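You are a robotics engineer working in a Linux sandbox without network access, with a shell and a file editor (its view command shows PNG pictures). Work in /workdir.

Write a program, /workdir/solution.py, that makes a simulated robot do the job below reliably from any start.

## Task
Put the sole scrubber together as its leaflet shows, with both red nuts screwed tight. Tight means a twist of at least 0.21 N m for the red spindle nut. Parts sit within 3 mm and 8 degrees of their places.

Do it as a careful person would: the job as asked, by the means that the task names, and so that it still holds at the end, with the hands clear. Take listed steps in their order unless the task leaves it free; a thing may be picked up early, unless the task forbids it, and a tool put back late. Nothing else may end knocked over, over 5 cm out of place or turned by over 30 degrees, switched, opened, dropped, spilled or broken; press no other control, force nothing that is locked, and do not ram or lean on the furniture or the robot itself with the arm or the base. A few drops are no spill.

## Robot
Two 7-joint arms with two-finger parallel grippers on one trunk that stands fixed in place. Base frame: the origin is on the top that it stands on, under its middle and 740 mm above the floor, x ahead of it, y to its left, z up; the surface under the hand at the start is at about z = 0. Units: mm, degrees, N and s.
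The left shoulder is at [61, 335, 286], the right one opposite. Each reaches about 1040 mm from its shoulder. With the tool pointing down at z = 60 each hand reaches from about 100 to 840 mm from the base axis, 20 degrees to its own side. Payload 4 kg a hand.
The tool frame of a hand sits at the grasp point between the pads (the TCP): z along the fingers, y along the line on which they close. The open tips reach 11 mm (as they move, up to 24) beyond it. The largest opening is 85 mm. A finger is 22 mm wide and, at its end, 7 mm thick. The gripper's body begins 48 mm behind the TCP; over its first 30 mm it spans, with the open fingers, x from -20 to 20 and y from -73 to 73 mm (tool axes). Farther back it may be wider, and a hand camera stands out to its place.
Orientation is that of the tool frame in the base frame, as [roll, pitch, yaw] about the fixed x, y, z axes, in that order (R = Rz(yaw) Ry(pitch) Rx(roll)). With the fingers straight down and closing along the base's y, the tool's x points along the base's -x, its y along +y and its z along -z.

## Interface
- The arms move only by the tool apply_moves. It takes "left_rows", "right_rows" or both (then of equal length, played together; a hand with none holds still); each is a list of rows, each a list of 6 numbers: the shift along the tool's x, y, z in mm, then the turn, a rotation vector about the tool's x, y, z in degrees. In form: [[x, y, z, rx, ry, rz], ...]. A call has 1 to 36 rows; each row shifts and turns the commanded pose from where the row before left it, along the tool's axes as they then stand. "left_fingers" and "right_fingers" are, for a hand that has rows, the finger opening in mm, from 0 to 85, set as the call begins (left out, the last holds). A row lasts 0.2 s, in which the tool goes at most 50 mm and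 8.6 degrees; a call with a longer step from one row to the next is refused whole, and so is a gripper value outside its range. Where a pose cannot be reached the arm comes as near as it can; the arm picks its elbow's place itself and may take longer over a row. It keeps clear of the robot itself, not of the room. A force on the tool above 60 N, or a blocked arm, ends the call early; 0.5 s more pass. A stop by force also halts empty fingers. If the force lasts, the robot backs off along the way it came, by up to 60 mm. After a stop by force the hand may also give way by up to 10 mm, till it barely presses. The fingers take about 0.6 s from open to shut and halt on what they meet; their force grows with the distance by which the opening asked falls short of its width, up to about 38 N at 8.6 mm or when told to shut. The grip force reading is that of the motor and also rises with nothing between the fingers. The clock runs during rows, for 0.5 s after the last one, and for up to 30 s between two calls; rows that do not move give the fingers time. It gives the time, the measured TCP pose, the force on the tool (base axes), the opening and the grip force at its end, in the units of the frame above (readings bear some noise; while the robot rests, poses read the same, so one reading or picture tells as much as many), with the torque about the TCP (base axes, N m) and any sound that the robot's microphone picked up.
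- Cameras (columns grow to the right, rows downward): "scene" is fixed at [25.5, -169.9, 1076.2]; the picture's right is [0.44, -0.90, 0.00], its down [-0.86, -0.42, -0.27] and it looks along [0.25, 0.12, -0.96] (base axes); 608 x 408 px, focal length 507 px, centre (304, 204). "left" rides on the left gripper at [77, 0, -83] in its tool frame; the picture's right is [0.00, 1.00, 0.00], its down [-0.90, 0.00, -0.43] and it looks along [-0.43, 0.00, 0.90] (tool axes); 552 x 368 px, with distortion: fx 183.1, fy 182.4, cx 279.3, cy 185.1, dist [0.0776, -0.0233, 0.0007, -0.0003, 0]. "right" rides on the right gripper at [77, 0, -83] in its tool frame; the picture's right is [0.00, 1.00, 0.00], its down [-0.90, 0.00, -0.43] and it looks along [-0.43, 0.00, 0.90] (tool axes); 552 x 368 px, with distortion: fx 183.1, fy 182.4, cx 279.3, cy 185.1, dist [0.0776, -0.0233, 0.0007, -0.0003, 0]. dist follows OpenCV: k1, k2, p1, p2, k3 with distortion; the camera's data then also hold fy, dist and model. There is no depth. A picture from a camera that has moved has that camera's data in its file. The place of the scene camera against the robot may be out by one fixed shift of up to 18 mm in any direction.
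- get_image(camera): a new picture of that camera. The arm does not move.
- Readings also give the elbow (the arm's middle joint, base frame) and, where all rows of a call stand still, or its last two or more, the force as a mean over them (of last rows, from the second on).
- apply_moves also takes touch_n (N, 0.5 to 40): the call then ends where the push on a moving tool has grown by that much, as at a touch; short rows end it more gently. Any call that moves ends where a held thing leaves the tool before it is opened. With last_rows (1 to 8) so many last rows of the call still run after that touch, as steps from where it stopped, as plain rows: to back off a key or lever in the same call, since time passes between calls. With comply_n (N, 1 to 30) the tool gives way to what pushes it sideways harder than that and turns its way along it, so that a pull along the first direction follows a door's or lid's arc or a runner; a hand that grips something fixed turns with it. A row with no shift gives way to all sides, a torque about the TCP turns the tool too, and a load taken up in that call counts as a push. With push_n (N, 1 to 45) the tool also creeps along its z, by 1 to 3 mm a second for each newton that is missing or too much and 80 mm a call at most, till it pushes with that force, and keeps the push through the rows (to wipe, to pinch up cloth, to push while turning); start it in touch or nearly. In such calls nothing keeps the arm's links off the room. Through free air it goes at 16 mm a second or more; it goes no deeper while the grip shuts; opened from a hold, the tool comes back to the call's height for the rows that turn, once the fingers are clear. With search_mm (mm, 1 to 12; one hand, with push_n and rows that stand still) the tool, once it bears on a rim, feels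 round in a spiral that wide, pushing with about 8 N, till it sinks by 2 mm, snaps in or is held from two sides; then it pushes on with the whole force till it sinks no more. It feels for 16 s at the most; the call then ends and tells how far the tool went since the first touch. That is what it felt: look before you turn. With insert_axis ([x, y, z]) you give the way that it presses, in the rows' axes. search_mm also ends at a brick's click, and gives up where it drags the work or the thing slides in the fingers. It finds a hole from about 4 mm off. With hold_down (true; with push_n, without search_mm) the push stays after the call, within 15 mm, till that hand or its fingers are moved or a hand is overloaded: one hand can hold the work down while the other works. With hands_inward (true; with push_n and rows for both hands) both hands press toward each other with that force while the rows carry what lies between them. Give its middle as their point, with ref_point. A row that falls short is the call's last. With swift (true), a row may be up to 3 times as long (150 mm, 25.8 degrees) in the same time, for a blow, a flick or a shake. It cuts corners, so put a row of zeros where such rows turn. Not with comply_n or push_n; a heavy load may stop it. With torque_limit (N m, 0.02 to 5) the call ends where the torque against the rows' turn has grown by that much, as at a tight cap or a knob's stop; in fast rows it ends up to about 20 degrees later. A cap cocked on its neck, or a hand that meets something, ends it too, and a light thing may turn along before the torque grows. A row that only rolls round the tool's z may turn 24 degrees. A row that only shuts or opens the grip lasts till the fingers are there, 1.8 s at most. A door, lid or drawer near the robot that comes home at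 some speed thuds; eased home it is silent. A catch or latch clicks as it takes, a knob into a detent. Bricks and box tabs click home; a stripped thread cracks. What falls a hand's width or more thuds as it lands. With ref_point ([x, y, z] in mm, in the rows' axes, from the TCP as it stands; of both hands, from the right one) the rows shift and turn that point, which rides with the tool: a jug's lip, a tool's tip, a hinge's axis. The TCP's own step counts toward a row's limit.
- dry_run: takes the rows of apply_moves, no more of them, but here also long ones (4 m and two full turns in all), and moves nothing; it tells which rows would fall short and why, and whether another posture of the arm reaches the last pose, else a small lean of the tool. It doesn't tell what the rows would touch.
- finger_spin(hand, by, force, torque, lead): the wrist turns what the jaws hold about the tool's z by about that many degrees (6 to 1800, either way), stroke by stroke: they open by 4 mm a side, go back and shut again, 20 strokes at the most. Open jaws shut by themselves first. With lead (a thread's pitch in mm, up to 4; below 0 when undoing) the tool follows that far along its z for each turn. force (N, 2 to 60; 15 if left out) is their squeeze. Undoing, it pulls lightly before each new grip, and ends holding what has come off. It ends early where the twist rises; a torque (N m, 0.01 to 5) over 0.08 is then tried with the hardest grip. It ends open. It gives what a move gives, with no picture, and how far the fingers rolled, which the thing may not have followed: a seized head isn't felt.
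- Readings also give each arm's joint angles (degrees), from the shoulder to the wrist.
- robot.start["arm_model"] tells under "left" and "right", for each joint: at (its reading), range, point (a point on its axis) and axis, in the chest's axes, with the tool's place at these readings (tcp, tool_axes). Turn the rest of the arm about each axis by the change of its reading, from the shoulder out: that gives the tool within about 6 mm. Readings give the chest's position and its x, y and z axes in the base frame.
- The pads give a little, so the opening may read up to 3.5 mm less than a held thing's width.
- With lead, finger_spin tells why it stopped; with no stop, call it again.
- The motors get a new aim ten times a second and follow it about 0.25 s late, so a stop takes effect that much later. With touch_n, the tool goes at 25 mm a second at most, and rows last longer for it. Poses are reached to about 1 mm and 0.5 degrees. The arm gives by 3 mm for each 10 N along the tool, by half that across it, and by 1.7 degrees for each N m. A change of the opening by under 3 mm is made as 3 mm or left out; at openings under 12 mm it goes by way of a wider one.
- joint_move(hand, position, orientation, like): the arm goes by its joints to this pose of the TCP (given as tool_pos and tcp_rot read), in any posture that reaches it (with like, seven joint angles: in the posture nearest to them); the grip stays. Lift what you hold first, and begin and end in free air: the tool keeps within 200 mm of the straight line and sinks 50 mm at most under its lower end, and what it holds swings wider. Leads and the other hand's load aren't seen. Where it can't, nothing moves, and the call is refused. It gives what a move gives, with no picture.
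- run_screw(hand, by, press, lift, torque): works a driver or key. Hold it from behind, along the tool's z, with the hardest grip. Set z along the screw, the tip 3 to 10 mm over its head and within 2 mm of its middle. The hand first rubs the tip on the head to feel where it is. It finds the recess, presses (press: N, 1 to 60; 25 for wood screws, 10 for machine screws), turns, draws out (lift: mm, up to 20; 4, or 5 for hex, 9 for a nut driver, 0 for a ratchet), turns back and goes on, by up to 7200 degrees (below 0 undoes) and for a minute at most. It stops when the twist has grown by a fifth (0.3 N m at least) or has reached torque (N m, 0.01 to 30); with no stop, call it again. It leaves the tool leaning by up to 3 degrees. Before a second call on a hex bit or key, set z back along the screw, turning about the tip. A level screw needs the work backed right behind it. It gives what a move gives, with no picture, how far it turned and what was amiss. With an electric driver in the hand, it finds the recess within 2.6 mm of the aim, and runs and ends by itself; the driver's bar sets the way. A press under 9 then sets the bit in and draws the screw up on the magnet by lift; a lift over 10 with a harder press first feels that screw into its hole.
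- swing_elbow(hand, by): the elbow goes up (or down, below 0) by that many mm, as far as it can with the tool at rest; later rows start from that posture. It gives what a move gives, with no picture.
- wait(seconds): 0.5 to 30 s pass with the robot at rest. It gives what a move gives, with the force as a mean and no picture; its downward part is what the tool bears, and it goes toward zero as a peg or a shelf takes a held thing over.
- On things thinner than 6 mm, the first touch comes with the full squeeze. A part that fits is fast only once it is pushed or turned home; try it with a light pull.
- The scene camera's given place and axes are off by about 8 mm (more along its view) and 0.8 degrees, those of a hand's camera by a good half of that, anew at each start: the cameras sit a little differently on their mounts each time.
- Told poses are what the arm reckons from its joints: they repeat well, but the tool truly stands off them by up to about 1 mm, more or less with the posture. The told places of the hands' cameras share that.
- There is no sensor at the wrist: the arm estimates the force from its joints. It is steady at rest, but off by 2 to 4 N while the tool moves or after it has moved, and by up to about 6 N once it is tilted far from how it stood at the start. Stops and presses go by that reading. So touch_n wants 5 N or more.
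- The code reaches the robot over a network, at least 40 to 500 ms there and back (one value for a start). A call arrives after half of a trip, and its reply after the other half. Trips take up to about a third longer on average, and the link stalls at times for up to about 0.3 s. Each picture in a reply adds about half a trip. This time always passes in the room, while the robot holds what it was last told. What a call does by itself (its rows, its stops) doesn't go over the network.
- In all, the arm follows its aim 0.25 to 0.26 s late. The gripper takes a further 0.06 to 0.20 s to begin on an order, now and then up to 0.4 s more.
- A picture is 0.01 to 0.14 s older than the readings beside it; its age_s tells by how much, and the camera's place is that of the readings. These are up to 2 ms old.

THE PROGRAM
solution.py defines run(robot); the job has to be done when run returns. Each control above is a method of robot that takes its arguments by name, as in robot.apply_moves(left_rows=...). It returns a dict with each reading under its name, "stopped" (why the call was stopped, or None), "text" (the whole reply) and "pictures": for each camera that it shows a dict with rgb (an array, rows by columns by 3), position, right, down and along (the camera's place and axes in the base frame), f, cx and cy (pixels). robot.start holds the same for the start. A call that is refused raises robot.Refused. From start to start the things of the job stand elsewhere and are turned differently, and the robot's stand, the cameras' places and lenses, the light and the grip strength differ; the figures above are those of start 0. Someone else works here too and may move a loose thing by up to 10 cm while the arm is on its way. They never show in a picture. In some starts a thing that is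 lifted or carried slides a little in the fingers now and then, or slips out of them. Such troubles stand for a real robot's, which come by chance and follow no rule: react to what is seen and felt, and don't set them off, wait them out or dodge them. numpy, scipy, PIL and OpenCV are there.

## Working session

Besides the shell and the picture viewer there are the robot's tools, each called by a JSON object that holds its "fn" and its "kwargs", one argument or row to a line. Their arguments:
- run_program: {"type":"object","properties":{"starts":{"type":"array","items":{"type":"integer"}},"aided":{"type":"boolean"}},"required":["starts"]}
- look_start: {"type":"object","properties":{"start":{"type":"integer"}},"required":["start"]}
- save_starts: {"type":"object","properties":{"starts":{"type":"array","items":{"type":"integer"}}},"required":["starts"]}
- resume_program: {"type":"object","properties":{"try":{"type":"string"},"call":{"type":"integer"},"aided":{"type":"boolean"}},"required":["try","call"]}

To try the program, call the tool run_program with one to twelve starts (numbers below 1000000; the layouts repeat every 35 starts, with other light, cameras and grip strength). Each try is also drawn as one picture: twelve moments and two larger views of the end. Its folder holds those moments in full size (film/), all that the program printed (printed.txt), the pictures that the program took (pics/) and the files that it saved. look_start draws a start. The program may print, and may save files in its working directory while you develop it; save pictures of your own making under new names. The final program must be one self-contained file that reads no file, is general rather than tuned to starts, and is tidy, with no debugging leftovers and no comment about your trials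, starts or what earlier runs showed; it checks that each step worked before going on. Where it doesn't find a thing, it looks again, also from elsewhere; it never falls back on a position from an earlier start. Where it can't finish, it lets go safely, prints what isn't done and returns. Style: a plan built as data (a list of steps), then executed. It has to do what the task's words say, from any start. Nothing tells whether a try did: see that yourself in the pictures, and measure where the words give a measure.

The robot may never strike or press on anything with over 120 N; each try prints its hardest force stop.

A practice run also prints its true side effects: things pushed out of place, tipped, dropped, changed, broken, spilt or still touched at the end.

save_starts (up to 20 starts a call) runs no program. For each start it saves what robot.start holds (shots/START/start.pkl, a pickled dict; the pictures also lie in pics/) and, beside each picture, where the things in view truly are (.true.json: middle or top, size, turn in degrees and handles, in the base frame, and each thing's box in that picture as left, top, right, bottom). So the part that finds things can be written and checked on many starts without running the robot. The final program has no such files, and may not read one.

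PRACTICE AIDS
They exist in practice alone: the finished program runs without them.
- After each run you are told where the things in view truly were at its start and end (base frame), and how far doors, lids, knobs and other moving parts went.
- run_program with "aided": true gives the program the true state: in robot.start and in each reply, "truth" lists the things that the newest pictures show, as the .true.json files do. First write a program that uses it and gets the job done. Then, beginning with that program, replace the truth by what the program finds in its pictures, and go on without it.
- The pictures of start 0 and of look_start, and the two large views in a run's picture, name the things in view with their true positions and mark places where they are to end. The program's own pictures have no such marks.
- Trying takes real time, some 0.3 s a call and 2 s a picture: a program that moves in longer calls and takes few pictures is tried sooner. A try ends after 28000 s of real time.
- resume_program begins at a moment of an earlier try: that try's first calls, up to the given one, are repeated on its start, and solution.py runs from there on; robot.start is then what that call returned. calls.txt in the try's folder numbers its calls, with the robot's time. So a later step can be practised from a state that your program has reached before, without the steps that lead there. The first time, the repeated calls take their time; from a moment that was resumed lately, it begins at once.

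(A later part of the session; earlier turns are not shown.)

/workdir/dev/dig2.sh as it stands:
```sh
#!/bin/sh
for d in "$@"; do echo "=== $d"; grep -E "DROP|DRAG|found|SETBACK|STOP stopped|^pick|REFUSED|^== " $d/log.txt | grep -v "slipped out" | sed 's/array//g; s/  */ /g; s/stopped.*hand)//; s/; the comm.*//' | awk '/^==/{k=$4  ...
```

```bash
cd /workdir && N=34 dev/dig2.sh runs/038_start74 runs/038_start77 | grep -v "DROP"; grep -B3 -A1 "no free way" runs/038_start79/log.txt | cut -c1-120 | head -30
```

```text
=== runs/038_start74
== #61 t=140.6 mount guard -1
pick left [ 299. -106. 0.] up [0. 0. 1.] axis 1 yaw 195 lean 0 spare 16.0 gap 28.1
!! #70 t=192.7 SETBACK in pick: the guard was not seen where it lay
#105 found (([ 300.49, -106.29, 31. ]), ([0., 0., 1.]), ([0.96, 0.28, 0. ])) truth ([299.0, -107.0, 31.0], 106.0, 0)
pick right [112. 13. 0.] up [0. 0. 1.] axis 1 yaw 188 lean -10 spare 16.0 gap 24.2
#152 found (([299.54, -83.17, 47.76]), ([-0. , 0.99, -0.14]), ([ 0.84, -0.54, -0. ])) truth ([313.0, -64.0, 34.0], 54.0, 5)
pick left [316. -57. 52.] up [-0. 1. -0.1] axis 2 yaw 148 lean -20 spare 16.0 gap 7.1
!! #165 t=537.0 SETBACK in take: the fingers did not close well on the guard
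#202 found (([319.31, -59.17, 31. ]), ([0., 0., 1.]), ([ 0.84, -0.54, 0. ])) truth ([316.0, -60.0, 35.0], 57.0, 5)
pick right [ 300. -106. 0.] up [0. 0. 1.] axis 1 yaw 196 lean 0 spare 16.0 gap 20.5
!! #207 t=686.6 SETBACK in pick: the guard was not seen where it lay
#238 found (([303.61, -79.14, 47.21]), ([-0. , 0.99, -0.14]), ([ 0.88, -0.47, -0. ])) truth ([316.0, -60.0, 35.0], 57.0, 5)
pick right [318. -52. 52.] up [-0. 1. -0.1] axis 2 yaw 332 lean -20 spare 16.0 gap 4.3
!! #247 t=848.8 SETBACK in take: the fingers did not close well on the guard
#280 found (([ 297.09, -111. , 31. ]), ([0., 0., 1.]), ([0.98, 0.19, 0. ])) truth ([296.0, -111.0, 31.0], 102.0, 0)
pick right [319. -59. 0.] up [0. 0. 1.] axis 1 yaw 327 lean 0 spare 16.0 gap 16.7
== #302 t=1042.4 mount guard 1
#302 DRAG guard [ 297.09 -111. 31. ] left [ 0. 0. -1.] [-31.06 115.91 0. ]
#335 found (([285.17, -62.71, 6.79]), ([ 0. , 0.99, -0.14]), ([-0.98, -0.2 , 0. ])) truth ([284.0, -62.0, 7.0], -78.0, 99)
pick right [291. -93. 11.] up [ 0. 1. -0.1] axis 2 yaw 192 lean -20 spare 16.0 gap 19.5
#385 found (([197. , 274.81, 45. ]), ([-1., 0., 0.]), ([-0., -0., -1.])) truth ([196.0, 274.0, 45.0], 151.0, 90)
pick right [212. 302. 45.] up [-1. 0. 0.] axis 1 yaw 61 lean -20 spare 16.0 gap 14.9
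#435 found (([199.75, 279.43, 31. ]), ([0., 0., 1.]), ([ 0.5 , -0.86, 0. ])) truth ([199.0, 279.0, 31.0], 30.0, 0)
pick right [200. 279. 0.] up [0. 0. 1.] axis 1 yaw 120 lean 0 spare 16.0 gap 32.9
#489 found (([347.03, 242.12, 6.79]), ([ 0. , 0.99, -0.14]), ([ 0.77, -0.64, 0. ])) truth ([348.0, 243.0, 10.0], 125.0, 90)
pick left [367. 266. 11.] up [ 0. 1. -0.1] axis 2 yaw 140 lean -20 spare 16.0 gap 19.3
!! #498 t=1716.1 SETBACK in take: the fingers did not close well on the guard
#531 found (([344.49, 238.62, 6.79]), ([-0. , 0.99, -0.14]), ([-0.79, 0.61, -0. ])) truth ([344.0, 239.0, 10.0], 115.0, 89)
pick left [326. 214. 11.] up [-0. 1. -0.1] axis 2 yaw 323 lean 40 spare 16.0 gap 24.6
#572 found (([241.96, 193.54, 45. ]), ([-1., -0., 0.]), ([ 0., -0., -1.])) truth ([241.0, 193.0, 45.0], -172.0, 90)
pick left [237. 224. 45.] up [-1. -0. 0.] axis 1 yaw 98 lean -20 spare 16.0 gap 68.0
#616 found (([ 160.54, -399.9 , 31. ]), ([0., 0., 1.]), ([-0.87, -0.5 , 0. ])) truth ([159.0, -400.0, 31.0], 120.0, 0)
=== runs/038_start77
== #61 t=113.9 mount guard -1
pick right [356. 83. 0.] up [0. 0. 1.] axis 1 yaw 229 lean 0 spare 16.0 gap 31.5
#111 found (([364.9 , 93.52, 6.79]), ([-0. , 0.99, -0.14]), ([ 0.99, -0.12, -0. ])) truth ([365.0, 94.0, 7.0], -97.0, 99)
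pick right [369. 124. 11.] up [-0. 1. -0.1] axis 2 yaw 353 lean 40 spare 16.0 gap 18.1
#154 found (([ 282.37, -236.19, 45. ]), ([-1., -0., 0.]), ([ 0., 0., -1.])) truth ([283.0, -235.0, 45.0], -30.0, 90)
pick left [ 267. -263. 45.] up [-1. -0. 0.] axis 1 yaw 60 lean 40 spare 16.0 gap 30.1
#198 found (([158.8 , -40.76, 31. ]), ([0., 0., 1.]), ([0.87, 0.49, 0. ])) truth ([159.0, -41.0, 31.0], 120.0, 0)
pick left [159. -41. 0.] up [0. 0. 1.] axis 1 yaw 29 lean 10 spare 16.0 gap 57.4
== #222 t=635.7 mount guard 1
pick right [ 348. -375. 0.] up [0. 0. 1.] axis 1 yaw 97 lean 0 spare 16.0 gap 65.9
#273 found (([ 281.32, -267.9 , 6.79]), ([-0. , 0.99, -0.14]), ([-0.03, -1. , -0. ])) truth ([282.0, -268.0, 7.0], 178.0, 99)
pick right [ 312. -269. 11.] up [-0. 1. -0.1] axis 2 yaw 268 lean -30 spare 16.0 gap 16.9
#318 found (([164.16, -44.11, 45. ]), ([-1., -0., 0.]), ([ 0., -0., -1.])) truth ([165.0, -44.0, 45.0], 30.0, 90)
pick left [148. -17. 45.] up [-1. -0. 0.] axis 1 yaw 121 lean -30 spare 16.0 gap 45.4
#374 found (([ 159.63, -440.71, 31. ]), ([0., 0., 1.]), ([-0.86, -0.51, 0. ])) truth ([160.0, -441.0, 31.0], -60.0, 0)
pick right [ 160. -441. 0.] up [0. 0. 1.] axis 1 yaw 211 lean -40 spare 16.0 gap 42.1
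#390 t=1120.4 joint_move STOP : the held thing left the tool
#421 found (([ 350.43, -321.61, 6.79]), ([ 0. , 0.99, -0.14]), ([ 0.75, -0.67, 0. ])) truth ([351.0, -322.0, 7.0], -132.0, 99)
pick right [ 371. -299. 11.] up [ 0. 1. -0.1] axis 2 yaw 138 lean -30 spare 16.0 gap 7.6
#465 found (([ 274.42, -160.03, 45. ]), ([-1., 0., 0.]), ([-0., 0., -1.])) truth ([274.0, -160.0, 45.0], 89.0, 90)
pick left [ 305. -161. 45.] up [-1. 0. 0.] axis 1 yaw 359 lean -20 spare 16.0 gap 25.3
#519 found (([ 159.84, -441.62, 31. ]), ([0., 0., 1.]), ([-0.5 , -0.87, 0. ])) truth ([160.0, -442.0, 31.0], 150.0, 0)
pick left [ 160. -442. 0.] up [0. 0. 1.] axis 1 yaw 60 lean 20 spare 16.0 gap 9.3
== #560 t=1620.4 mount nut -1
pick right [175. 154. 0.] up [0. 0. 1.] axis None yaw 255 lean 0 spare 16.0 gap 21.8
#618 found (([146.97, 91.91, 7. ]), ([-0., 0., -1.]), ([-0.78, -0.63, -0. ])) truth ([147.0, 92.0, 7.0], -99.0, 180)
pick right [147. 92. 14.] up [-0. 0. -1.] axis None yaw 150 lean -30 spare 16.0 gap 9.2
#669 found (([159.94, 160.12, 15. ]), ([-1., 0., 0.]), ([-0., 0., -1.])) truth ([160.0, 160.0, 15.0], 90.0, 90)
pick right [167. 160. 15.] up [-1. 0. 0.] axis 2 yaw 270 lean 0 spare 16.0 gap 37.4
#719 found (([158.05, 167.95, 15. ]), ([-1., 0., 0.]), ([ 0., 0., -1.])) truth ([158.0, 167.0, 15.0], -60.0, 90)
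pick right [152. 164. 15.] up [-1. 0. 0.] axis 1 yaw 210 lean -30 spare 16.0 gap 24.1
#166 set_down
#176 search guard [ 160. -440.   31.]
#176 look_round [ 160. -440.   31.]
!! #181 t=499.9 SETBACK in route: there is no free way for the arm
  route 2
--
  route 2
#777 search nut [ 520. -440.    7.]
#777 look_round [ 520. -440.    7.]
!! #778 t=2246.7 SETBACK in route: there is no free way for the arm
!! #778 t=2246.7 SETBACK in route: there is no free way for the arm
!! #778 t=2246.7 SETBACK in route: there is no free way for the arm
!! #778 t=2246.7 SETBACK in route: there is no free way for the arm
#778 look_round [ 500. -300.    0.]
!! #779 t=2248.2 SETBACK in route: there is no free way for the arm
!! #779 t=2248.2 SETBACK in route: there is no free way for the arm
!! #779 t=2248.2 SETBACK in route: there is no free way for the arm
!! #779 t=2248.2 SETBACK in route: there is no free way for the arm
#779 look_round [ 230. -300.    0.]
!! #780 t=2249.7 SETBACK in route: there is no free way for the arm
!! #780 t=2249.7 SETBACK in route: there is no free way for the arm
!! #780 t=2249.7 SETBACK in route: there is no free way for the arm
!! #780 t=2249.7 SETBACK in route: there is no free way for the arm
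#780 look_round [500.   0.   0.]
```

```bash
cd /workdir; wc -l src/*; cat src/a_head.py src/b_camera.py src/c_parts.py
```

```text
  207 src/a_head.py
  217 src/b_camera.py
  338 src/c_parts.py
   67 src/d_arm.py
  125 src/e_map.py
  146 src/f_hand.py
  342 src/g_plan.py
  368 src/h_job.py
 1810 total
"""Put the sole scrubber together as its leaflet shows.

The hand cameras survey the bench, are calibrated on the housing, and yield the parts and a
height map of all that stands in the way.  PLAN is then executed step by step: for each step a
part, an arm and a grasp are chosen that keep clear of the map, and the result is checked.
Lengths are in mm and angles in degrees; the bench top is at z = 0.
"""
from contextlib import suppress
from dataclasses import dataclass, field
from functools import cache, cached_property
from itertools import product

import cv2
import numpy as np
from scipy import ndimage
from scipy.optimize import least_squares
from scipy.spatial.transform import Rotation

# ---------------------------------------------------------------- the kit and its leaflet

PLAN = [  # (action, part, side of the housing: -1 right, 0 middle, +1 left)
    ("mount", "flange", -1), ("mount", "flange", 1), ("mount", "brush", 0),
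    ("mount", "black ring", -1), ("mount", "black ring", 1),
    ("mount", "blue ring", -1), ("mount", "blue ring", 1),
    ("mount", "white ring", -1), ("mount", "white ring", 1),
    ("mount", "flange", -1), ("mount", "flange", 1),
    ("mount", "guard", -1), ("mount", "guard", 1),
    ("mount", "nut", -1), ("tighten", "nut", -1),
    ("mount", "nut", 1), ("tighten", "nut", 1),
]


@dataclass(frozen=True)
class Kind:
    slabs: tuple  # from its foot up: half sizes along its own x and y, and the height of each slab's top
    period: float  # the turn after which it fits again; 0 if it fits at any turn
    width: float  # between the pads, which close along its y
    floor: float  # height of the fingertips over its foot when it is held
    falls: tuple = ()  # the other ways in which it can lie, as turns about its own axes

    @property
    def rests(self):
        """Its orientations on the bench, but for a turn about the upright."""
        turns = {(axis, sign * angle % 360) for axis, angle in self.falls for sign in (1, -1)}
        return [np.eye(3)] + [turn(*fall) for fall in sorted(turns)]

    @cached_property
    def half(self):
        return max(self.slabs)[:2]

    @property
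    def height(self):
        return self.slabs[-1][2]

    @property
    def round(self):
        return self.half[0] == self.half[1]

    @property
    def middle(self):
        return np.array([0, 0, self.height / 2])

    @cached_property
    def hull(self):
        """Points whose convex hull is the part's."""
        points, bottom = [], 0.0
        for half_x, half_y, top in self.slabs:
            for z in (bottom, top):
                points += list(circle(half_x, z, 24)[0]) if self.round else product((-half_x, half_x), (-half_y, half_y), [z])
            bottom = top
        return np.array(points)

    @cached_property
    def edges(self):
        """Points spread over the edges of that hull."""
        return self.hull[::2] if self.round else np.array([(a + b) / 2 for a, b in product(self.hull, self.hull)])

    def bottom(self, pose):
        """The height of the lowest point of a part in this pose."""
        return pose(self.hull)[:, 2].min()

    def quarter_turns(self, axes):
        """How many quarter turns between the pads stand a part with these axes upright."""
        up = abs(axes[2, 2]) if self.period == 90 else axes[2, 2]
        return 0 if up > 0.7 else 1 if abs(axes[2, 0]) > 0.7 else 2

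    def face(self, pose, eye):
        """The height of the face that a part in this pose turns to an eye."""
        return self.height * (pose.inverse()(eye)[2] > self.height / 2)

    def upturned(self, pose):
        return pose * Pose(2 * self.middle, turn("x", 180))

    def plainly(self, pose):
        """The same pose of a round part told with its y level and, if both its faces are alike, its z upward."""
        if not self.round or pose.upright:
            return pose
        x, y, z = pose.R[:, 2] * (-1 if self.period == 90 and pose.R[2, 2] < 0 else 1)
        axes = turn("z", np.degrees(np.arctan2(y, x))) @ turn("y", np.degrees(np.arctan2(np.hypot(x, y), z)))
        return Pose(pose(self.middle) - axes @ self.middle, axes)


ROUND_FALLS = (("y", 90), ("y", 180))
RING = Kind(((27.5, 27.5, 18.0),), 90.0, 55.0, 3.0, ROUND_FALLS)
KINDS = {"flange": Kind(((20.0, 20.0, 9.0),), 90.0, 40.0, 2.0, ROUND_FALLS),
         "black ring": RING, "blue ring": RING, "white ring": RING,
         "nut": Kind(((10.0, 10.0, 4.0), (15.0, 15.0, 14.0)), 0.0, 29.0, 4.0, ROUND_FALLS),
         "guard": Kind(((45.0, 9.0, 15.0), (45.0, 2.5, 62.0)), 180.0, 4.0, 40.0, (("x", 98), ("y", 90))),
         "brush": Kind(((45.0, 25.0, 12.0), (42.5, 22.5, 32.0)), 180.0, 45.0, 15.0, (("x", 90), ("y", 90), ("y", 180)))}
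CELL, LEVEL_STEP = 2.0, 6.0  # of the bench maps
BOARD_Z = 300.0  # how high a leaning board is taken to be

# The housing, in its own frame: x across, y along, origin on the bench under its middle.
DECK_Z, FRAME_Z, COLLAR_Z, SHOULDER_Z, PIN_Z = 50.0, 57.0, 56.0, 122.0, 143.5
THREAD_Z = 135.0  # of a nut's foot as it takes the thread
SPINDLE_Y, SLOT_Y, COLLAR_R, FRAME_WALL = 80.0, 135.0, 16.0, 4.0
FRAMES = [(0.0, 45.7, 25.7), (-SLOT_Y, 45.7, 9.7), (SLOT_Y, 45.7, 9.7)]  # y, inner half sizes
HOUSING_HALF = (72.0, 152.0)
HUB_R, HOLE_HALF = 14.3, 6.5
THREAD_PITCH = 1.25

UP = np.array([0.0, 0.0, 1.0])
HANDS = ("right", "left")
SIDE = {"right": -1, "left": 1}


# ---------------------------------------------------------------- small geometry

def turn(axis, angle):
    """Rotation matrix about one of the axes 'x', 'y', 'z'."""
    c, s = np.cos(np.radians(angle)), np.sin(np.radians(angle))
    return np.array({"x": [[1, 0, 0], [0, c, -s], [0, s, c]],
                     "y": [[c, 0, s], [0, 1, 0], [-s, 0, c]],
                     "z": [[c, -s, 0], [s, c, 0], [0, 0, 1]]}[axis], float)


def pointing_down(yaw, lean=0.0):
    """Tool axes with the camera looking toward yaw; lean tips the hand about its closing line."""
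    return turn("z", yaw) @ np.diag([-1.0, 1.0, -1.0]) @ turn("y", lean)


def wrap(angle, period=360.0):
    return (angle + period / 2) % period - period / 2


def unit(vectors):
    return vectors / np.maximum(np.linalg.norm(vectors, axis=-1, keepdims=True), 1e-9)


@dataclass
class Pose:
    p: np.ndarray
    R: np.ndarray

    @staticmethod
    def flat(x, y, z=0.0, yaw=0.0):
        return Pose(np.array([x, y, z], float), turn("z", yaw))

    @property
    def yaw(self):
        return np.degrees(np.arctan2(self.R[1, 0], self.R[0, 0]))

    @property
    def upright(self):
        """Whether a part in this pose stands level on its foot."""
        return bool(self.R[2, 2] > 0.9999)

    def __call__(self, points):
        return np.asarray(points) @ self.R.T + self.p

    def __mul__(self, other):
        return Pose(self(other.p), self.R @ other.R)

    def inverse(self):
        return Pose(-self.R.T @ self.p, self.R.T)

    def shifted(self, by):
        return Pose(self.p + by, self.R)

    def step_to(self, other):
        """The shift and the turn (rotation vector), in this pose's own axes, that lead to the other."""
        return np.r_[self.R.T @ (other.p - self.p), Rotation.from_matrix(self.R.T @ other.R).as_rotvec(degrees=True)]

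    def nudged(self, step):
        """This pose after a shift and a turn (rotation vector) in its own axes."""
        return self * Pose(np.asarray(step[:3], float), Rotation.from_rotvec(step[3:], degrees=True).as_matrix())


def circle(radius, z, count=32):
    """Points of a level circle and their outward normals."""
    angles = np.linspace(0, 2 * np.pi, count, endpoint=False)
    normals = np.c_[np.cos(angles), np.sin(angles), np.zeros(count)]
    return normals * radius + UP * z, normals


def rectangle(half_x, half_y, z, corner, spacing):
    """Points on the sides of a level rectangle, short of its corners, and their outward normals."""
    points, normals = [], []
    for normal in np.array([[1.0, 0, 0], [-1, 0, 0], [0, 1, 0], [0, -1, 0]]):
        along = np.cross(UP, normal)
        out, half = abs(normal @ [half_x, half_y, 0]), abs(along @ [half_x, half_y, 0]) - corner
        for offset in np.linspace(-half, half, max(2, int(2 * half / spacing) + 1)):
            points.append(normal * out + along * offset + UP * z)
            normals.append(normal)
    return np.array(points), np.array(normals)


# ---------------------------------------------------------------- pictures

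FINGER_OUTLINE = [(0, 335), (70, 268), (130, 245), (178, 202), (236, 202), (236, 285), (324, 285),
                  (324, 202), (382, 202), (430, 245), (490, 268), (552, 325), (552, 368), (0, 368)]


class Eye:
    """A hand camera: its lens, its white balance and its mount on the tool."""

    def __init__(self, picture, tool):
        self.focal = np.array([picture["f"], picture["fy"]])
        self.centre = np.array([picture["cx"], picture["cy"]])
        self.dist = np.array(picture["dist"])
        axes = np.c_[picture["right"], picture["down"], picture["along"]]
        self.mount = tool.inverse() * Pose(np.array(picture["position"], float), axes)
        self.free = np.zeros(picture["rgb"].shape[:2], np.uint8)  # pixels not hidden by open fingers
        self.free[3:-3, 3:-3] = 1
        cv2.fillPoly(self.free, [np.array(FINGER_OUTLINE)], 0)
        self.white = np.ones(3, np.float32)

    def balance(self, views):
        """Take the bench, which fills most of these views, as neutral grey of brightness 1."""
        self.white = np.median(np.concatenate([v.rgb[self.free > 0][::7] for v in views]), 0).astype(np.float32)

    def pixels(self, points):
        """Pixels of points given in the camera's axes, and whether the lens takes them in."""
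        depth = np.maximum(points[..., 2], 1e-3)
        x, y = np.clip(points[..., 0] / depth, -3, 3), np.clip(points[..., 1] / depth, -3, 3)
        k1, k2, p1, p2, k3 = self.dist.tolist()
        r2 = x * x + y * y
        gain = 1 + r2 * (k1 + r2 * (k2 + r2 * k3))
        bent = np.stack([x * gain + 2 * p1 * x * y + p2 * (r2 + 2 * x * x),
                         y * gain + 2 * p2 * x * y + p1 * (r2 + 2 * y * y)], -1)
        return bent * self.focal + self.centre, (points[..., 2] > 1) & (r2 < 3.0)


class View:
    """One picture and the tool pose it was taken from."""

    def __init__(self, eye, rgb, tool):
        self.eye, self.rgb, self.tool = eye, rgb, tool

    @property
    def camera(self):
        return self.tool * self.eye.mount

    def project(self, points, camera=None):
        camera = camera or self.camera
        return self.eye.pixels((points - camera.p) @ camera.R)[0]

    def locate(self, points):
        """Pixels of the points (far outside the picture where the lens misses them)."""
        camera = self.camera
        pixels, seen = self.eye.pixels((points - camera.p) @ camera.R)
        return np.where(seen[..., None], pixels, -99).astype(np.float32)

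    def sample(self, image, points):
        """Values of the image at a 2-D array of points, and where open fingers don't hide them."""
        pixels = self.locate(points)
        return (cv2.remap(image, pixels, None, cv2.INTER_LINEAR),
                cv2.remap(self.eye.free, pixels, None, cv2.INTER_NEAREST) > 0)

    def shows(self, points):
        return self.sample(self.eye.free, points[None])[1][0]

    def colours(self):
        return self.rgb.astype(np.float32) / self.eye.white

    def channel(self, name):
        return tint(self.colours(), name)


def tint(colours, name):
    """How much white-balanced colours show the named quality."""
    red, green, blue = np.moveaxis(colours, -1, 0)
    level = colours.max(-1) + 0.12
    return {"light": lambda: (red + green + blue) / 3,
            "warm": lambda: red - blue,
            "green": lambda: (green - red) / level,
            "red": lambda: (red - green - np.abs(green - blue)) / level,
            "orange": lambda: np.minimum(red - blue, 2.5 * (green - blue)) / level,
            "yellow": lambda: (np.minimum(red, green) - blue) / level,
            "blue": lambda: (blue - red) / level}[name]()


def level_grid(xs, ys, z):
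    return np.stack(np.broadcast_arrays(xs[:, None], ys[None, :], z), -1)


def match_oblong(image, cell, half_x, half_y):
    """For each cell of a map, how well an oblong there is filled and set off from its rim, and its best turn."""
    reach = int((np.hypot(half_x, half_y) + 15) / cell)
    offsets, yaws, scores = np.arange(-reach, reach + 1) * cell, np.arange(0, 180, 3), []
    for yaw in yaws:
        beyond = np.abs(level_grid(offsets, offsets, 0.0) @ turn("z", yaw))[..., :2] - [half_x, half_y]
        core, rim = beyond.max(-1) < 0, (beyond.max(-1) >= 0) & (beyond.max(-1) < 12)
        ends, sides = rim & (beyond[..., 0] >= 0), rim & (beyond[..., 1] >= 0)
        scores.append(cv2.filter2D(image, -1, core / core.sum() - 0.25 * (ends / ends.sum() + sides / sides.sum())))
    return np.max(scores, 0), yaws[np.argmax(scores, 0)]


def find_edges(view, image, points, normals, reach, sign):
    """Search the image across the model's edges for the steepest rise (sign 1), fall (-1) or either (0).

    Returns the pixels found, the search directions and the steepness.
    """
    start = view.project(points)
    along = view.project(points + 0.1 * np.cross(UP, normals)) - start
    across = unit(along[:, ::-1] * [1, -1])
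    across *= np.sign(((view.project(points + 0.1 * normals) - start) * across).sum(1))[:, None]
    return search_across(image, start, across, reach, sign)


def search_across(image, start, across, reach, sign):
    steps = np.arange(-reach - 0.75, reach + 0.76, 0.25)
    track = (start[:, None] + steps[None, :, None] * across[:, None]).astype(np.float32)
    profile = cv2.remap(image, track, None, cv2.INTER_CUBIC)
    slope = profile[:, 4:] - profile[:, :-4]
    slope = np.where(np.reshape(sign, (-1, 1)) == 0, np.abs(slope), slope * np.reshape(sign, (-1, 1)))
    best, rows = slope[:, 1:-1].argmax(1) + 1, np.arange(len(start))
    before, peak, after = slope[rows, best - 1], slope[rows, best], slope[rows, best + 1]
    fine = np.clip(0.5 * (before - after) / np.minimum(before - 2 * peak + after, -1e-6), -1, 1)
    return start + (steps[best + 2] + 0.25 * fine)[:, None] * across, across, peak


# ---------------------------------------------------------------- the housing, and calibration on it

def spot_housing(views):
    """Rough pose of the housing: the green oblong of its size that the views agree on."""
    xs, ys = np.arange(100, 800, 2 * CELL), np.arange(-600, 600, 2 * CELL)
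    votes, count = 0, 0
    for view in views:
        green, seen = view.sample(view.channel("green"), level_grid(xs, ys, DECK_Z))
        votes, count = votes + (seen & (green > 0.13)), count + seen
    green = ndimage.grey_closing(votes / np.maximum(count, 2), 5) ** 3
< truncated lines 353-499 >
...lat(xs[row], ys[column], base, yaws[row, column])))
            best[np.hypot(xs[:, None] - xs[row], ys - ys[column]) < 1.4 * kind.half[0]] = 0
    return [(name, pose) for _, name, pose in sorted(found, key=lambda entry: -entry[0])]


def outline(name):
    """A part's level edges: points and outward normals, their heights on the side toward the camera and
    on the far side (None where there is no edge to go by), the tint that shows them and its outward change."""
    top, hole = KINDS[name.removeprefix("upturned ")].height, rectangle(HOLE_HALF, HOLE_HALF, 0, 2.2, 2)
    if name == "flange":
        return [(hole, top, top, "light", 1)]
    if name.endswith("nut"):
        return [(circle(3.7, 0, 12), top, top, "warm", 1), (circle(14.6, 0), *((5.0, top) if name == "nut" else (0.0, 9.0)), "red", -1)]
    if name == "guard":
        return [(rectangle(45, 9, 0, 3, 3), 0.7, 14.3, "yellow", -1), (rectangle(45, 2.5, 0, 2, 6), None, top - 1, "yellow", -1)]
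    if name == "brush":
        points, normals = rectangle(42.5, 22.5, 0, 7, 4)
        sides = normals[:, 1] != 0
        return [(rectangle(45, 25, 0, 7, 3), 1.5, None, "warm", -1), ((points[sides], normals[sides]), None, top - 2, "orange", -1)]
    return [(hole, top, top, "warm", 1), (circle(HUB_R, 0), top, top, "warm", -1)]


def part_edges(view, name, pose, reach):
    """The part's edges in a view: model points, pixels found, search directions, and which are distinct."""
    eye, pieces = pose.inverse()(view.camera.p), []
    for (points, normals), near, far, channel, sign in outline(name):
        heights = np.where(((eye - points) * normals).sum(1) > 0, np.float64(near), np.float64(far))
        keep = np.isfinite(heights)
        points, normals = (points + np.outer(heights, UP))[keep], normals[keep]
        if keep.any():
            found, across, steep = find_edges(view, view.channel(channel), pose(points), normals @ pose.R.T, reach, sign)
            pieces.append((points, found, across, steep > 0.05))
    return [np.concatenate(column) for column in zip(*pieces)]


def fit_part(views, name, pose, freedoms, reaches=(4.0, 2.0, 1.5)):
    """Fit a part's pose to its edges; the freedoms are the steps, in its own axes, that it may take.

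    Returns the pose and the share of its edges that are where that pose puts them.
    """
    for reach in reaches:
        sights = [part_edges(view, name, pose, reach) for view in views]

        def misfit(amounts):
            moved = pose.nudged(amounts @ freedoms)
            return np.concatenate([np.where(distinct, ((view.project(moved(points)) - found) * across).sum(1), 9)
                                   for view, (points, found, across, distinct) in zip(views, sights)] + [0.02 * amounts])

        fit = least_squares(misfit, np.zeros(len(freedoms)), loss="soft_l1", f_scale=0.3, max_nfev=20)
        pose = pose.nudged(fit.x @ freedoms)
    return pose, np.mean(np.abs(fit.fun[:-len(freedoms)]) < 1.0)


def fit_by_hole(views, name, pose, freedoms):
    """Like fit_part for a part with a square hole, whose turn comes from the fourfold pattern of light round it."""
    spokes = circle(1, 0, 48)[1]
    rim = np.multiply.outer([1.05, 1.17, 1.3], spokes) * HOLE_HALF + UP * KINDS[name].height

    def squared(pose):
        light = sum(view.sample(view.channel("light"), pose(rim))[0].sum(0) for view in views)
        return pose * Pose.flat(0, 0, 0, np.angle(light @ (spokes[:, 0] + 1j * spokes[:, 1]) ** 4, deg=True) / 4)

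    for reaches in ((4.0, 2.0), (1.5,)):
        pose = squared(pose)
        pose, support = fit_part(views, name, pose, bench_steps(pose)[freedoms], reaches)
    return squared(pose), support


def bench_steps(pose):
    """Shifts along and turns about the bench's x, y and z, as steps in the pose's own axes."""
    return np.kron(np.eye(2), pose.R)


class Silhouettes:
    """The patches that mark a part in some views, to which its shape can be fitted however it lies.

    They are those of its colour; of a ring only the hub counts, and of a flange the dark hole.
    """
    FAN = circle(1, 0, 24)[1][:, :2].T

    def __init__(self, views, name):
        self.views, self.name, self.kind = views, name, KINDS[name]
        self.patches = [self.find_patches(view.colours()) for view in views]

    def marking(self, colours):
        """Positive where a picture shows the part's mark."""
        if self.name == "guard":
            return tint(colours, "yellow") - 0.28
        if self.name == "nut":
            return tint(colours, "red") - 0.2
        smooth, near = cv2.GaussianBlur(colours, (0, 0), 0.7), np.ones((7, 7))
        if self.name == "flange":
            face = cv2.morphologyEx(smooth, cv2.MORPH_CLOSE, cv2.getStructuringElement(cv2.MORPH_ELLIPSE, (13, 13)))
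            shade, grey = tint(smooth, "light") / tint(face, "light"), 0.3 - np.abs(tint(face, "blue")) - np.abs(tint(face, "green"))
            return np.minimum(np.minimum(0.5 + 0.5 * cv2.erode(shade, near), 0.8) - shade, grey)
        brown = np.minimum(tint(smooth, "orange") - 0.13, 0.38 - cv2.dilate(tint(smooth, "yellow"), np.ones((3, 3))))
        warm = tint(smooth, "warm")
        if self.kind is RING:
            return np.minimum(brown - 0.05, warm - 0.45 * (cv2.dilate(warm, near) + cv2.erode(warm, near)))
        return brown

    def find_patches(self, colours):
        """Convex outlines of the marks in a picture."""
        fine = (cv2.resize(self.marking(colours), None, fx=3, fy=3) > 0).astype(np.uint8)
        patches = []
        for contour in cv2.findContours(fine, cv2.RETR_LIST, cv2.CHAIN_APPROX_SIMPLE)[0]:
            hull, size = cv2.convexHull(contour), -cv2.contourArea(contour, oriented=True)
            if size > 100 and (self.name != "flange" or 0.85 * cv2.contourArea(hull) < size < 4000):
                patches.append((hull.astype(np.float32) - 1) / 3)
        return patches

    def shape(self, view, pose):
        """Points that span the part's mark as this view sees it."""
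        kind = self.kind
        if kind.period == 90:
            face = kind.face(pose, view.camera.p)
            return pose((circle(HUB_R, face, 24) if kind is RING else rectangle(HOLE_HALF, HOLE_HALF, face, 1, 9))[0])
        return pose(kind.hull - (0.0 if kind.round else 1.5) * np.sign(kind.hull - kind.middle))

    def compare(self, view, patches, pose):
        """How far the patches at this pose reach in each direction, which of these the view shows, and their overlap."""
        points = self.shape(view, pose)
        pixels = view.project(points)
        expected, area = cv2.convexHull(pixels.astype(np.float32)), cv2.contourArea
        shown = view.shows(points)[(pixels @ self.FAN).argmax(0)]
        own = [patch for patch in patches if area(patch) < 4 * area(expected)
               and cv2.intersectConvexConvex(expected, patch)[0] > 0.4 * min(area(patch), area(expected))]
        if not own:
            return np.zeros(len(shown)), shown & False, 0.0
        found = cv2.convexHull(np.concatenate(own))
        common = cv2.intersectConvexConvex(expected, found)[0]
        return (found[:, 0] @ self.FAN).max(0), shown, common / (area(expected) + area(found) - common)

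    def fit(self, pose, freedoms):
        """The pose that fits best near this one, and how well it overlaps the patches in each view."""
        for loss in ("soft_l1", "cauchy"):
            sights = [self.compare(view, patches, pose) for view, patches in zip(self.views, self.patches)]
            steps = bench_steps(pose)[freedoms]

            def misfit(amounts):
                moved = pose.nudged(amounts @ steps)
                return np.concatenate([(reach - (view.project(self.shape(view, moved)) @ self.FAN).max(0))[shown]
                                       for view, (reach, shown, _) in zip(self.views, sights)] + [0.01 * amounts])

            pose = pose.nudged(least_squares(misfit, np.zeros(len(steps)), loss=loss, f_scale=0.7, max_nfev=20).x @ steps)
        return pose, np.array([self.compare(view, patches, pose)[2] for view, patches in zip(self.views, self.patches)])

    def wood_match(self, pose):
        """How much lighter a brush in this pose looks where its wood is than where its bristles are."""
        face = rectangle(25, 10, 0, 0, 10)[0]
        pieces = [rectangle(45, 25, 6, 8, 10), rectangle(42, 22, 24, 8, 10), (face, 0 * face - UP), (face + UP * 30, 0 * face + UP)]
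        points, normals = map(np.concatenate, zip(*pieces))
        total = 0
        for view in self.views:
            facing = np.maximum((unit(pose.inverse()(view.camera.p) - points) * normals).sum(1) - 0.3, 0)
            total += (view.sample(view.channel("light"), pose(points)[None])[0][0] - 0.3) @ (facing * np.sign(12 - points[:, 2]))
        return total

    def spot(self, xs, ys, solids, known):
        """Places off the solids at which the views agree on a mark that no part in a known pose accounts for, best first."""
        grid = np.array([level_grid(xs, ys, z) for z in np.arange(4, 165, 7)])
        votes = count = 0
        for view, patches in zip(self.views, self.patches):
            marks = np.zeros_like(view.eye.free)
            for patch in patches:
                if all(self.compare(view, [patch], pose)[2] < 0.5 for pose in known):
                    cv2.fillConvexPoly(marks, patch.round().astype(np.int32), 1)
            marked, seen = view.sample(marks, np.concatenate(grid))
            votes, count = votes + (seen & (marked > 0)), count + seen
        share = ((votes > 1) * votes / np.maximum(count, 3)).reshape(grid.shape[:3]) ** 2
        for solid in solids:
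            share[share > 0] *= solid.distance(grid[share > 0]) > 2
        share, places = ndimage.gaussian_filter(share, (0.7, 1.5, 1.5)), []
        while share.max() > 0.02 and len(places) < 6:
            places.append(grid[np.unravel_index(share.argmax(), share.shape)])
            share[np.linalg.norm(grid - places[-1], axis=-1) < 20 + self.kind.half[0]] = 0
        return places

    def fit_anyhow(self, place, solids):
        """The best fit for a part near this place: with any side down on the bench, or else on or against a solid."""
        kind, resting, others = self.kind, [], []
        for side, yaw in product((("z", 0), ("y", 45), *kind.falls), range(0, 360, 45)):
            axes = turn("z", yaw) @ turn(*side)
            mark = UP * kind.height if kind.period == 90 else kind.middle
            others.append(self.fit(Pose(place - axes @ mark, axes), SHIFT + RISE + TURN))
            if side != ("y", 45):
                resting.append(self.fit(others[-1][0].shifted(UP * -kind.bottom(others[-1][0])), SHIFT + TURN))
        others.sort(key=lambda fit: -fit[1].mean())
        tilted = [self.fit(pose, SHIFT + RISE + TILT + TURN) for pose, _ in others[:12]]

        def merit(fit, bonus):
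            pose, overlaps = fit
            propped = min(solid.distance(pose(kind.edges)).min() for solid in solids) < 8
            return overlaps.mean() + bonus + 0.01 * min(kind.bottom(pose), 0) - 0.1 * (not propped and bonus < 0)

        fits = [(fit, bonus) for group, bonus in ((resting, 0.0), (others[:1], -0.03), (tilted, -0.06)) for fit in group]
        pose, overlaps = max(fits, key=lambda entry: merit(*entry))[0]
        if self.name == "brush":
            pose = max(pose, kind.upturned(pose), key=self.wood_match)
        return kind.plainly(pose), np.sort(overlaps)[min(len(overlaps) // 2, len(overlaps) - 2)]


def measure(views, name, pose):
    """Pose of a part that lies about so, and how well the views bear it out (0 to 1)."""
    kind = KINDS[name]
    if kind.period == 90 and pose.upright:
        return fit_by_hole(views, name, pose, SHIFT)
    freedoms = SHIFT if kind.round and pose.upright else SHIFT + TURN
    pose, overlaps = Silhouettes(views, name).fit(pose, freedoms)
    if pose.upright:
        details = pose, bench_steps(pose)[freedoms], (4.0, 2.0, 1.5)[name != "brush":]
        pose, share = fit_part(views, name, *details)
        if name == "nut" and fit_part(views, "upturned nut", *details)[1] > share + 0.15:
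            pose = kind.upturned(pose)
    return pose, np.median(overlaps)


def showing(views, place, most=4):
    """The nearest views that show a place."""
    views = [view for view in views if view.shows(place + circle(12, 0, 6)[0]).all()]
    return sorted(views, key=lambda view: np.linalg.norm(view.camera.p - place))[:most]


def sight(views, name, pose):
    """Measure a part near this pose in the nearest views that show it; None if they don't bear it out."""
    kind = KINDS[name]
    views = showing(views, pose(kind.middle))
    for chosen in [views] * (len(views) > 1) + [[view] for view in views]:
        found, support = measure(chosen, name, pose)
        if support > SEEN and np.linalg.norm(found(kind.middle) - pose(kind.middle)) < 0.8 * kind.half[0]:
            return found
    return None


def on_seat(views, name, seat):
    """Whether the views show a part of this name on this seat."""
    kind = KINDS[name]
    if not views:
        return False
    if name == "nut":  # as far down its thread as this, or farther
        pose, overlaps = Silhouettes(views, name).fit(seat, RISE)
        return np.median(overlaps) > 0.5 and -14 < pose.p[2] - seat.p[2] < 4
    if not kind.round:
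        pose, support = measure(views, name, seat)
        return support > 0.5 and np.abs(seat.step_to(pose)).max() < 6
    return name == disc_name(views, kind, seat)


def disc_name(views, kind, pose):
    """Which flange or ring lies in this pose, by the colours of its face; None if it looks like neither."""
    def sample(view):
        face = kind.face(pose, view.camera.p)
        return view.sample(view.colours(), pose([circle(radius, face)[0] for radius in (11.5, kind.half[0] - 4)]))[0]

    hub, rim = np.concatenate([sample(view) for view in views], 1)
    orange, light = np.mean(tint(hub, "orange") > 0.1), np.median(tint(hub, "light"))
    tinge = np.median(np.abs(tint(rim, "blue")) + np.abs(tint(rim, "green")))
    if orange > 0.5 and np.median(tint(rim, "blue")) > 0.3:
        return "blue ring"
    if orange > 0.5 and tinge < 0.25:
        return "white ring" if np.median(tint(rim, "light")) > 0.6 * light else "black ring"
    return "flange" if orange < 0.1 and light > 0.22 + 2.2 * tinge else None


def spot_lost(views, name, xs, ys, solids, known):
    """Poses in which a part of this name may lie in the area, off the solids and besides the known poses of its like."""
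    kind = KINDS[name]
    for place in Silhouettes(views, name).spot(xs[::2], ys[::2], solids, known):
        chosen = showing(views, place, 8)
        if len(chosen) > 1:
            pose, support = Silhouettes(chosen, name).fit_anyhow(place, solids)
            if (support > SEEN and min(solid.distance(pose(kind.middle)) for solid in solids) > -1
                    and (kind.period != 90 or disc_name(chosen, kind, pose) == name)):
                yield pose
```

```bash
cd /workdir; cat src/d_arm.py src/e_map.py
```

```text
# ---------------------------------------------------------------- the arms

class Arm:
    """Kinematics of one arm, kept in the elbow-up posture in which its links lie in an upright plane."""

    def __init__(self, start, hand):
        model = start["arm_model"][hand]
        chest = Pose(np.array(start["chest position"]), np.array(start["chest axes"]).T)
        points, tcp = chest(model["point"]), chest(model["tcp"])
        self.shoulder = np.array([points[0, 0], points[0, 1], points[1, 2]])
        self.upper, self.fore, self.hand = np.linalg.norm(np.diff([*points[1:6:2], tcp], axis=0), axis=1)
        self.limits = np.array(model["range"]) + np.outer([5, 3, 3, 4, 5, 4, 7], [1, -1])
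        self.limits[3, 0], self.limits[5, 0] = 22, 12  # a nearly straight elbow or wrist follows rows badly
        side = SIDE[hand]
        self.signs = np.array([-side, 1, side, 1, side, 1, side])
        self.shunned = []  # postures near which the arm has met something, or was not let pass

    def posture(self, tool):
        """Joint angles that reach the tool pose, or None."""
        wrist = tool.p - self.hand * tool.R[:, 2] - self.shoulder
        bend = (wrist @ wrist - self.upper ** 2 - self.fore ** 2) / (2 * self.upper * self.fore)
        if abs(bend) > 1:
            return None
        bend = np.arccos(bend)
        pitch = np.arctan2(np.hypot(*wrist[:2]), wrist[2]) - np.arctan2(self.fore * np.sin(bend),
                                                                        self.upper + self.fore * np.cos(bend))
        swing, pitch, bend = np.degrees([np.arctan2(wrist[1], wrist[0]), pitch, bend])
        rest = (turn("z", swing) @ turn("y", pitch + bend)).T @ tool.R * [-1, -1, 1]
        roll = np.degrees(np.arctan2(rest[1, 2], rest[0, 2]))
        rest = turn("z", -roll) @ rest
        tip, spin = np.degrees([np.arctan2(rest[0, 2], rest[2, 2]), np.arctan2(rest[1, 0], rest[1, 1])])
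        joints = np.array([swing, pitch, 0, bend, roll, tip, spin]) * self.signs
        possible = np.all((joints > self.limits[:, 0]) & (joints < self.limits[:, 1]))
        return joints if possible and not self.trespasses(joints) else None

    def trespasses(self, postures):
        """How many of the shunned postures these come near."""
        return sum(np.abs(postures - other).max(-1).min() < 15 for other in self.shunned)

    def follow(self, tools):
        """Postures that go smoothly through a row of tool poses, or None."""
        postures = []
        for tool in tools:
            postures.append(self.posture(tool))
            if postures[-1] is None:
                return None
        return postures if np.abs(np.diff(postures, axis=0)).max(initial=0) < 35 else None

    def legs(self, start, goal):
        """Postures that cut a swing into legs so short that the arm takes each straight in its joints."""
        middle = (start + goal) / 2
        ends = [self.links(joints)[2].p for joints in (start, middle, goal)]
        if np.linalg.norm((ends[0] + ends[2]) / 2 - ends[1]) < 70 and np.all(np.abs(goal - start) < [90] * 6 + [140]):
            return [goal]
        return self.legs(start, middle) + self.legs(middle, goal)

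    def links(self, joints):
        """Elbow, wrist and tool pose at these joint angles."""
        q = joints * self.signs
        axes = turn("z", q[0]) @ turn("y", q[1])
        elbow = self.shoulder + self.upper * axes[:, 2]
        axes = axes @ turn("z", q[2]) @ turn("y", q[3])
        wrist = elbow + self.fore * axes[:, 2]
        axes = axes @ turn("z", q[4]) @ turn("y", q[5]) @ turn("z", q[6]) * [-1, -1, 1]
        return elbow, wrist, Pose(wrist + self.hand * axes[:, 2], axes)


# ---------------------------------------------------------------- what stands in the way

class Solid:
    """An upright convex prism with a level or sloping top."""
    berth = 0.0  # the extra room that the arm's bulky joints are given

    def __init__(self, corners, top, slope=(0.0, 0.0), shrink=0.0):
        self.corners = cv2.convexHull(np.asarray(corners, np.float32)[:, :2].copy())[:, 0].astype(float)
        self.normals = unit(np.roll(self.corners, -1, 0) - self.corners)[:, ::-1] * [1, -1]
        self.offsets = (self.normals * self.corners).sum(1) - shrink
        self.top, self.slope = top, np.array(slope)
        self.middle = np.append(self.corners.mean(0), 0.0)

    @staticmethod
    def box(pose, half, top):
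        return Solid(pose([[x * half[0], y * half[1], 0] for x, y in product((-1, 1), (-1, 1))]), top)

    @staticmethod
    def column(middle, radius, top):
        return Solid(circle(radius, 0, 16)[0][:, :2] + middle[:2], top)

    def distance(self, points):
        side = (points[..., :2] @ self.normals.T - self.offsets).max(-1)
        above = (points[..., 2] - self.top - points[..., :2] @ self.slope) / np.hypot(1, np.linalg.norm(self.slope))
        return np.hypot(np.maximum(side, 0), np.maximum(above, 0)) + np.minimum(np.maximum(side, above), 0)


class Wall(Solid):
    """The solid that fills all beyond a line."""
    berth = 15.0

    def __init__(self, outward, offset):
        along = np.array([-outward[1], outward[0]])
        super().__init__([2000 * a * along + (offset + 2000 * b) * outward for a, b in product((-1, 1), (0, 1))], 3000.0)


class ArmBase(Solid):
    """An arm's base, with the room that the robot keeps round it from a little above the bench."""

    def __init__(self, arm, top):
        super().__init__(circle(51, 0, 16)[0] + arm.shoulder, top)

    def distance(self, points):
        return super().distance(points) - np.interp(points[..., 2], [20, 35, 60], [0, 9, 14])


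def part_solid(kind, pose):
    hull = pose(kind.hull)
    return Solid(hull, hull[:, 2].max())


def sweep_heights(views, xs, ys):
    """Points at which the views agree on the pattern that they see, from a sweep of level planes."""
    shades = [cv2.GaussianBlur(np.log(view.channel("light") + 0.15), (0, 0), 0.7) for view in views]
    levels, agreement = np.arange(0, 280, LEVEL_STEP), []
    for z in levels:
        grid = level_grid(xs, ys, z).astype(np.float32)
        total, squares, count = np.zeros((3, len(xs), len(ys)), np.float32)
        for view, shade in zip(views, shades):
            if view.camera.p[2] > z + 50:
                pattern, seen = view.sample(shade, grid)
                seen = cv2.GaussianBlur(seen.astype(np.float32), (0, 0), 1.5) > 0.999
                pattern -= cv2.GaussianBlur(pattern, (0, 0), 1.5)
                pattern *= seen / np.sqrt(cv2.GaussianBlur(pattern * pattern, (0, 0), 1.8) + 1e-3)
                total, squares, count = total + pattern, squares + pattern * pattern, count + seen
        agreement.append(cv2.GaussianBlur(total * total - squares, (0, 0), 1.8) / np.maximum(count * (count - 1), 12))
    return level_grid(xs, ys, levels[np.argmax(agreement, 0)])[np.max(agreement, 0) > 0.25]


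def clusters(points, least):
    """Groups of at least so many points that hang together."""
    cells = np.round((points - points.min(0)) / [2 * CELL, 2 * CELL, LEVEL_STEP]).astype(int)
    filled = np.zeros(cells.max(0) + 1, bool)
    filled[tuple(cells.T)] = True
    labels = ndimage.label(ndimage.maximum_filter(filled, (7, 7, 4)))[0][tuple(cells.T)]
    return [points[labels == label] for label in np.flatnonzero(np.bincount(labels) >= least)]


def enclose(points):
    """A solid round the points; a leaning board is taken to go on above what was seen of it."""
    level = np.c_[points[:, :2], np.ones(len(points))]
    triples = np.random.default_rng(0).integers(len(points), size=(300, 3))
    planes = (np.linalg.pinv(level[triples]) @ points[triples, 2:])[..., 0]
    fits = np.abs(planes @ level.T - points[:, 2]) < 10
    board = fits[fits.sum(1).argmax()]
    *slope, top = np.linalg.lstsq(level[board], points[board, 2], rcond=None)[0]
    steepness = np.linalg.norm(slope)
    if steepness < 1 or board.mean() < 0.4 or points[board, 2].min() > 40:
        return Solid(points, np.percentile(points[:, 2], 90) + 8, shrink=2.0)
    seen = points[board, :2]
    foot, ridge = (seen + np.outer(z - top - seen @ slope, slope) / steepness ** 2 for z in (0.0, BOARD_Z))
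    return Solid(np.r_[foot, ridge], top + 5, slope, shrink=3.0)


def find_walls(marks, inside):
    """Walls that rise from long straight marks on the bench, beyond all the points inside."""
    walls = []
    while True:
        best = (150, None, None)
        for outward in circle(1, 0, 720)[1][:, :2]:
            beyond = np.sort(marks @ outward)
            beyond = beyond[beyond > (inside @ outward).max()]
            counts = np.searchsorted(beyond, beyond + 14) - np.arange(len(beyond))
            if len(beyond) and counts.max() > best[0]:
                best = (counts.max(), outward, beyond[counts.argmax()] + 7)
        _, outward, offset = best
        if outward is None:
            return walls
        walls.append(Wall(outward, offset))
        marks = marks[marks @ outward < offset - 25]


def map_bench(views, known):
    """Solids for all that the views show besides the known solids: furniture, leaflets and walls."""
    def clear_of(solids, points):
        return points[np.min([solid.distance(points) for solid in solids], 0) > 22]

    points = clear_of(known, sweep_heights(views, np.arange(60, 840, 2 * CELL), np.arange(-680, 680, 2 * CELL)))
    solids = [enclose(group) for group in clusters(points[points[:, 2] > 15], 120)]
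    solids = [solid for solid in solids if solid.distance(np.array([k.middle for k in known])).min() > 0]
    inside = np.concatenate([solid.corners for solid in known])
    unseen = Wall(np.array([1.0, 0.0]), max(inside[:, 0].max() + 80, 700))
    return solids + [unseen] + find_walls(clear_of(solids + [unseen], points[points[:, 2] < 9])[:, :2], inside)
```

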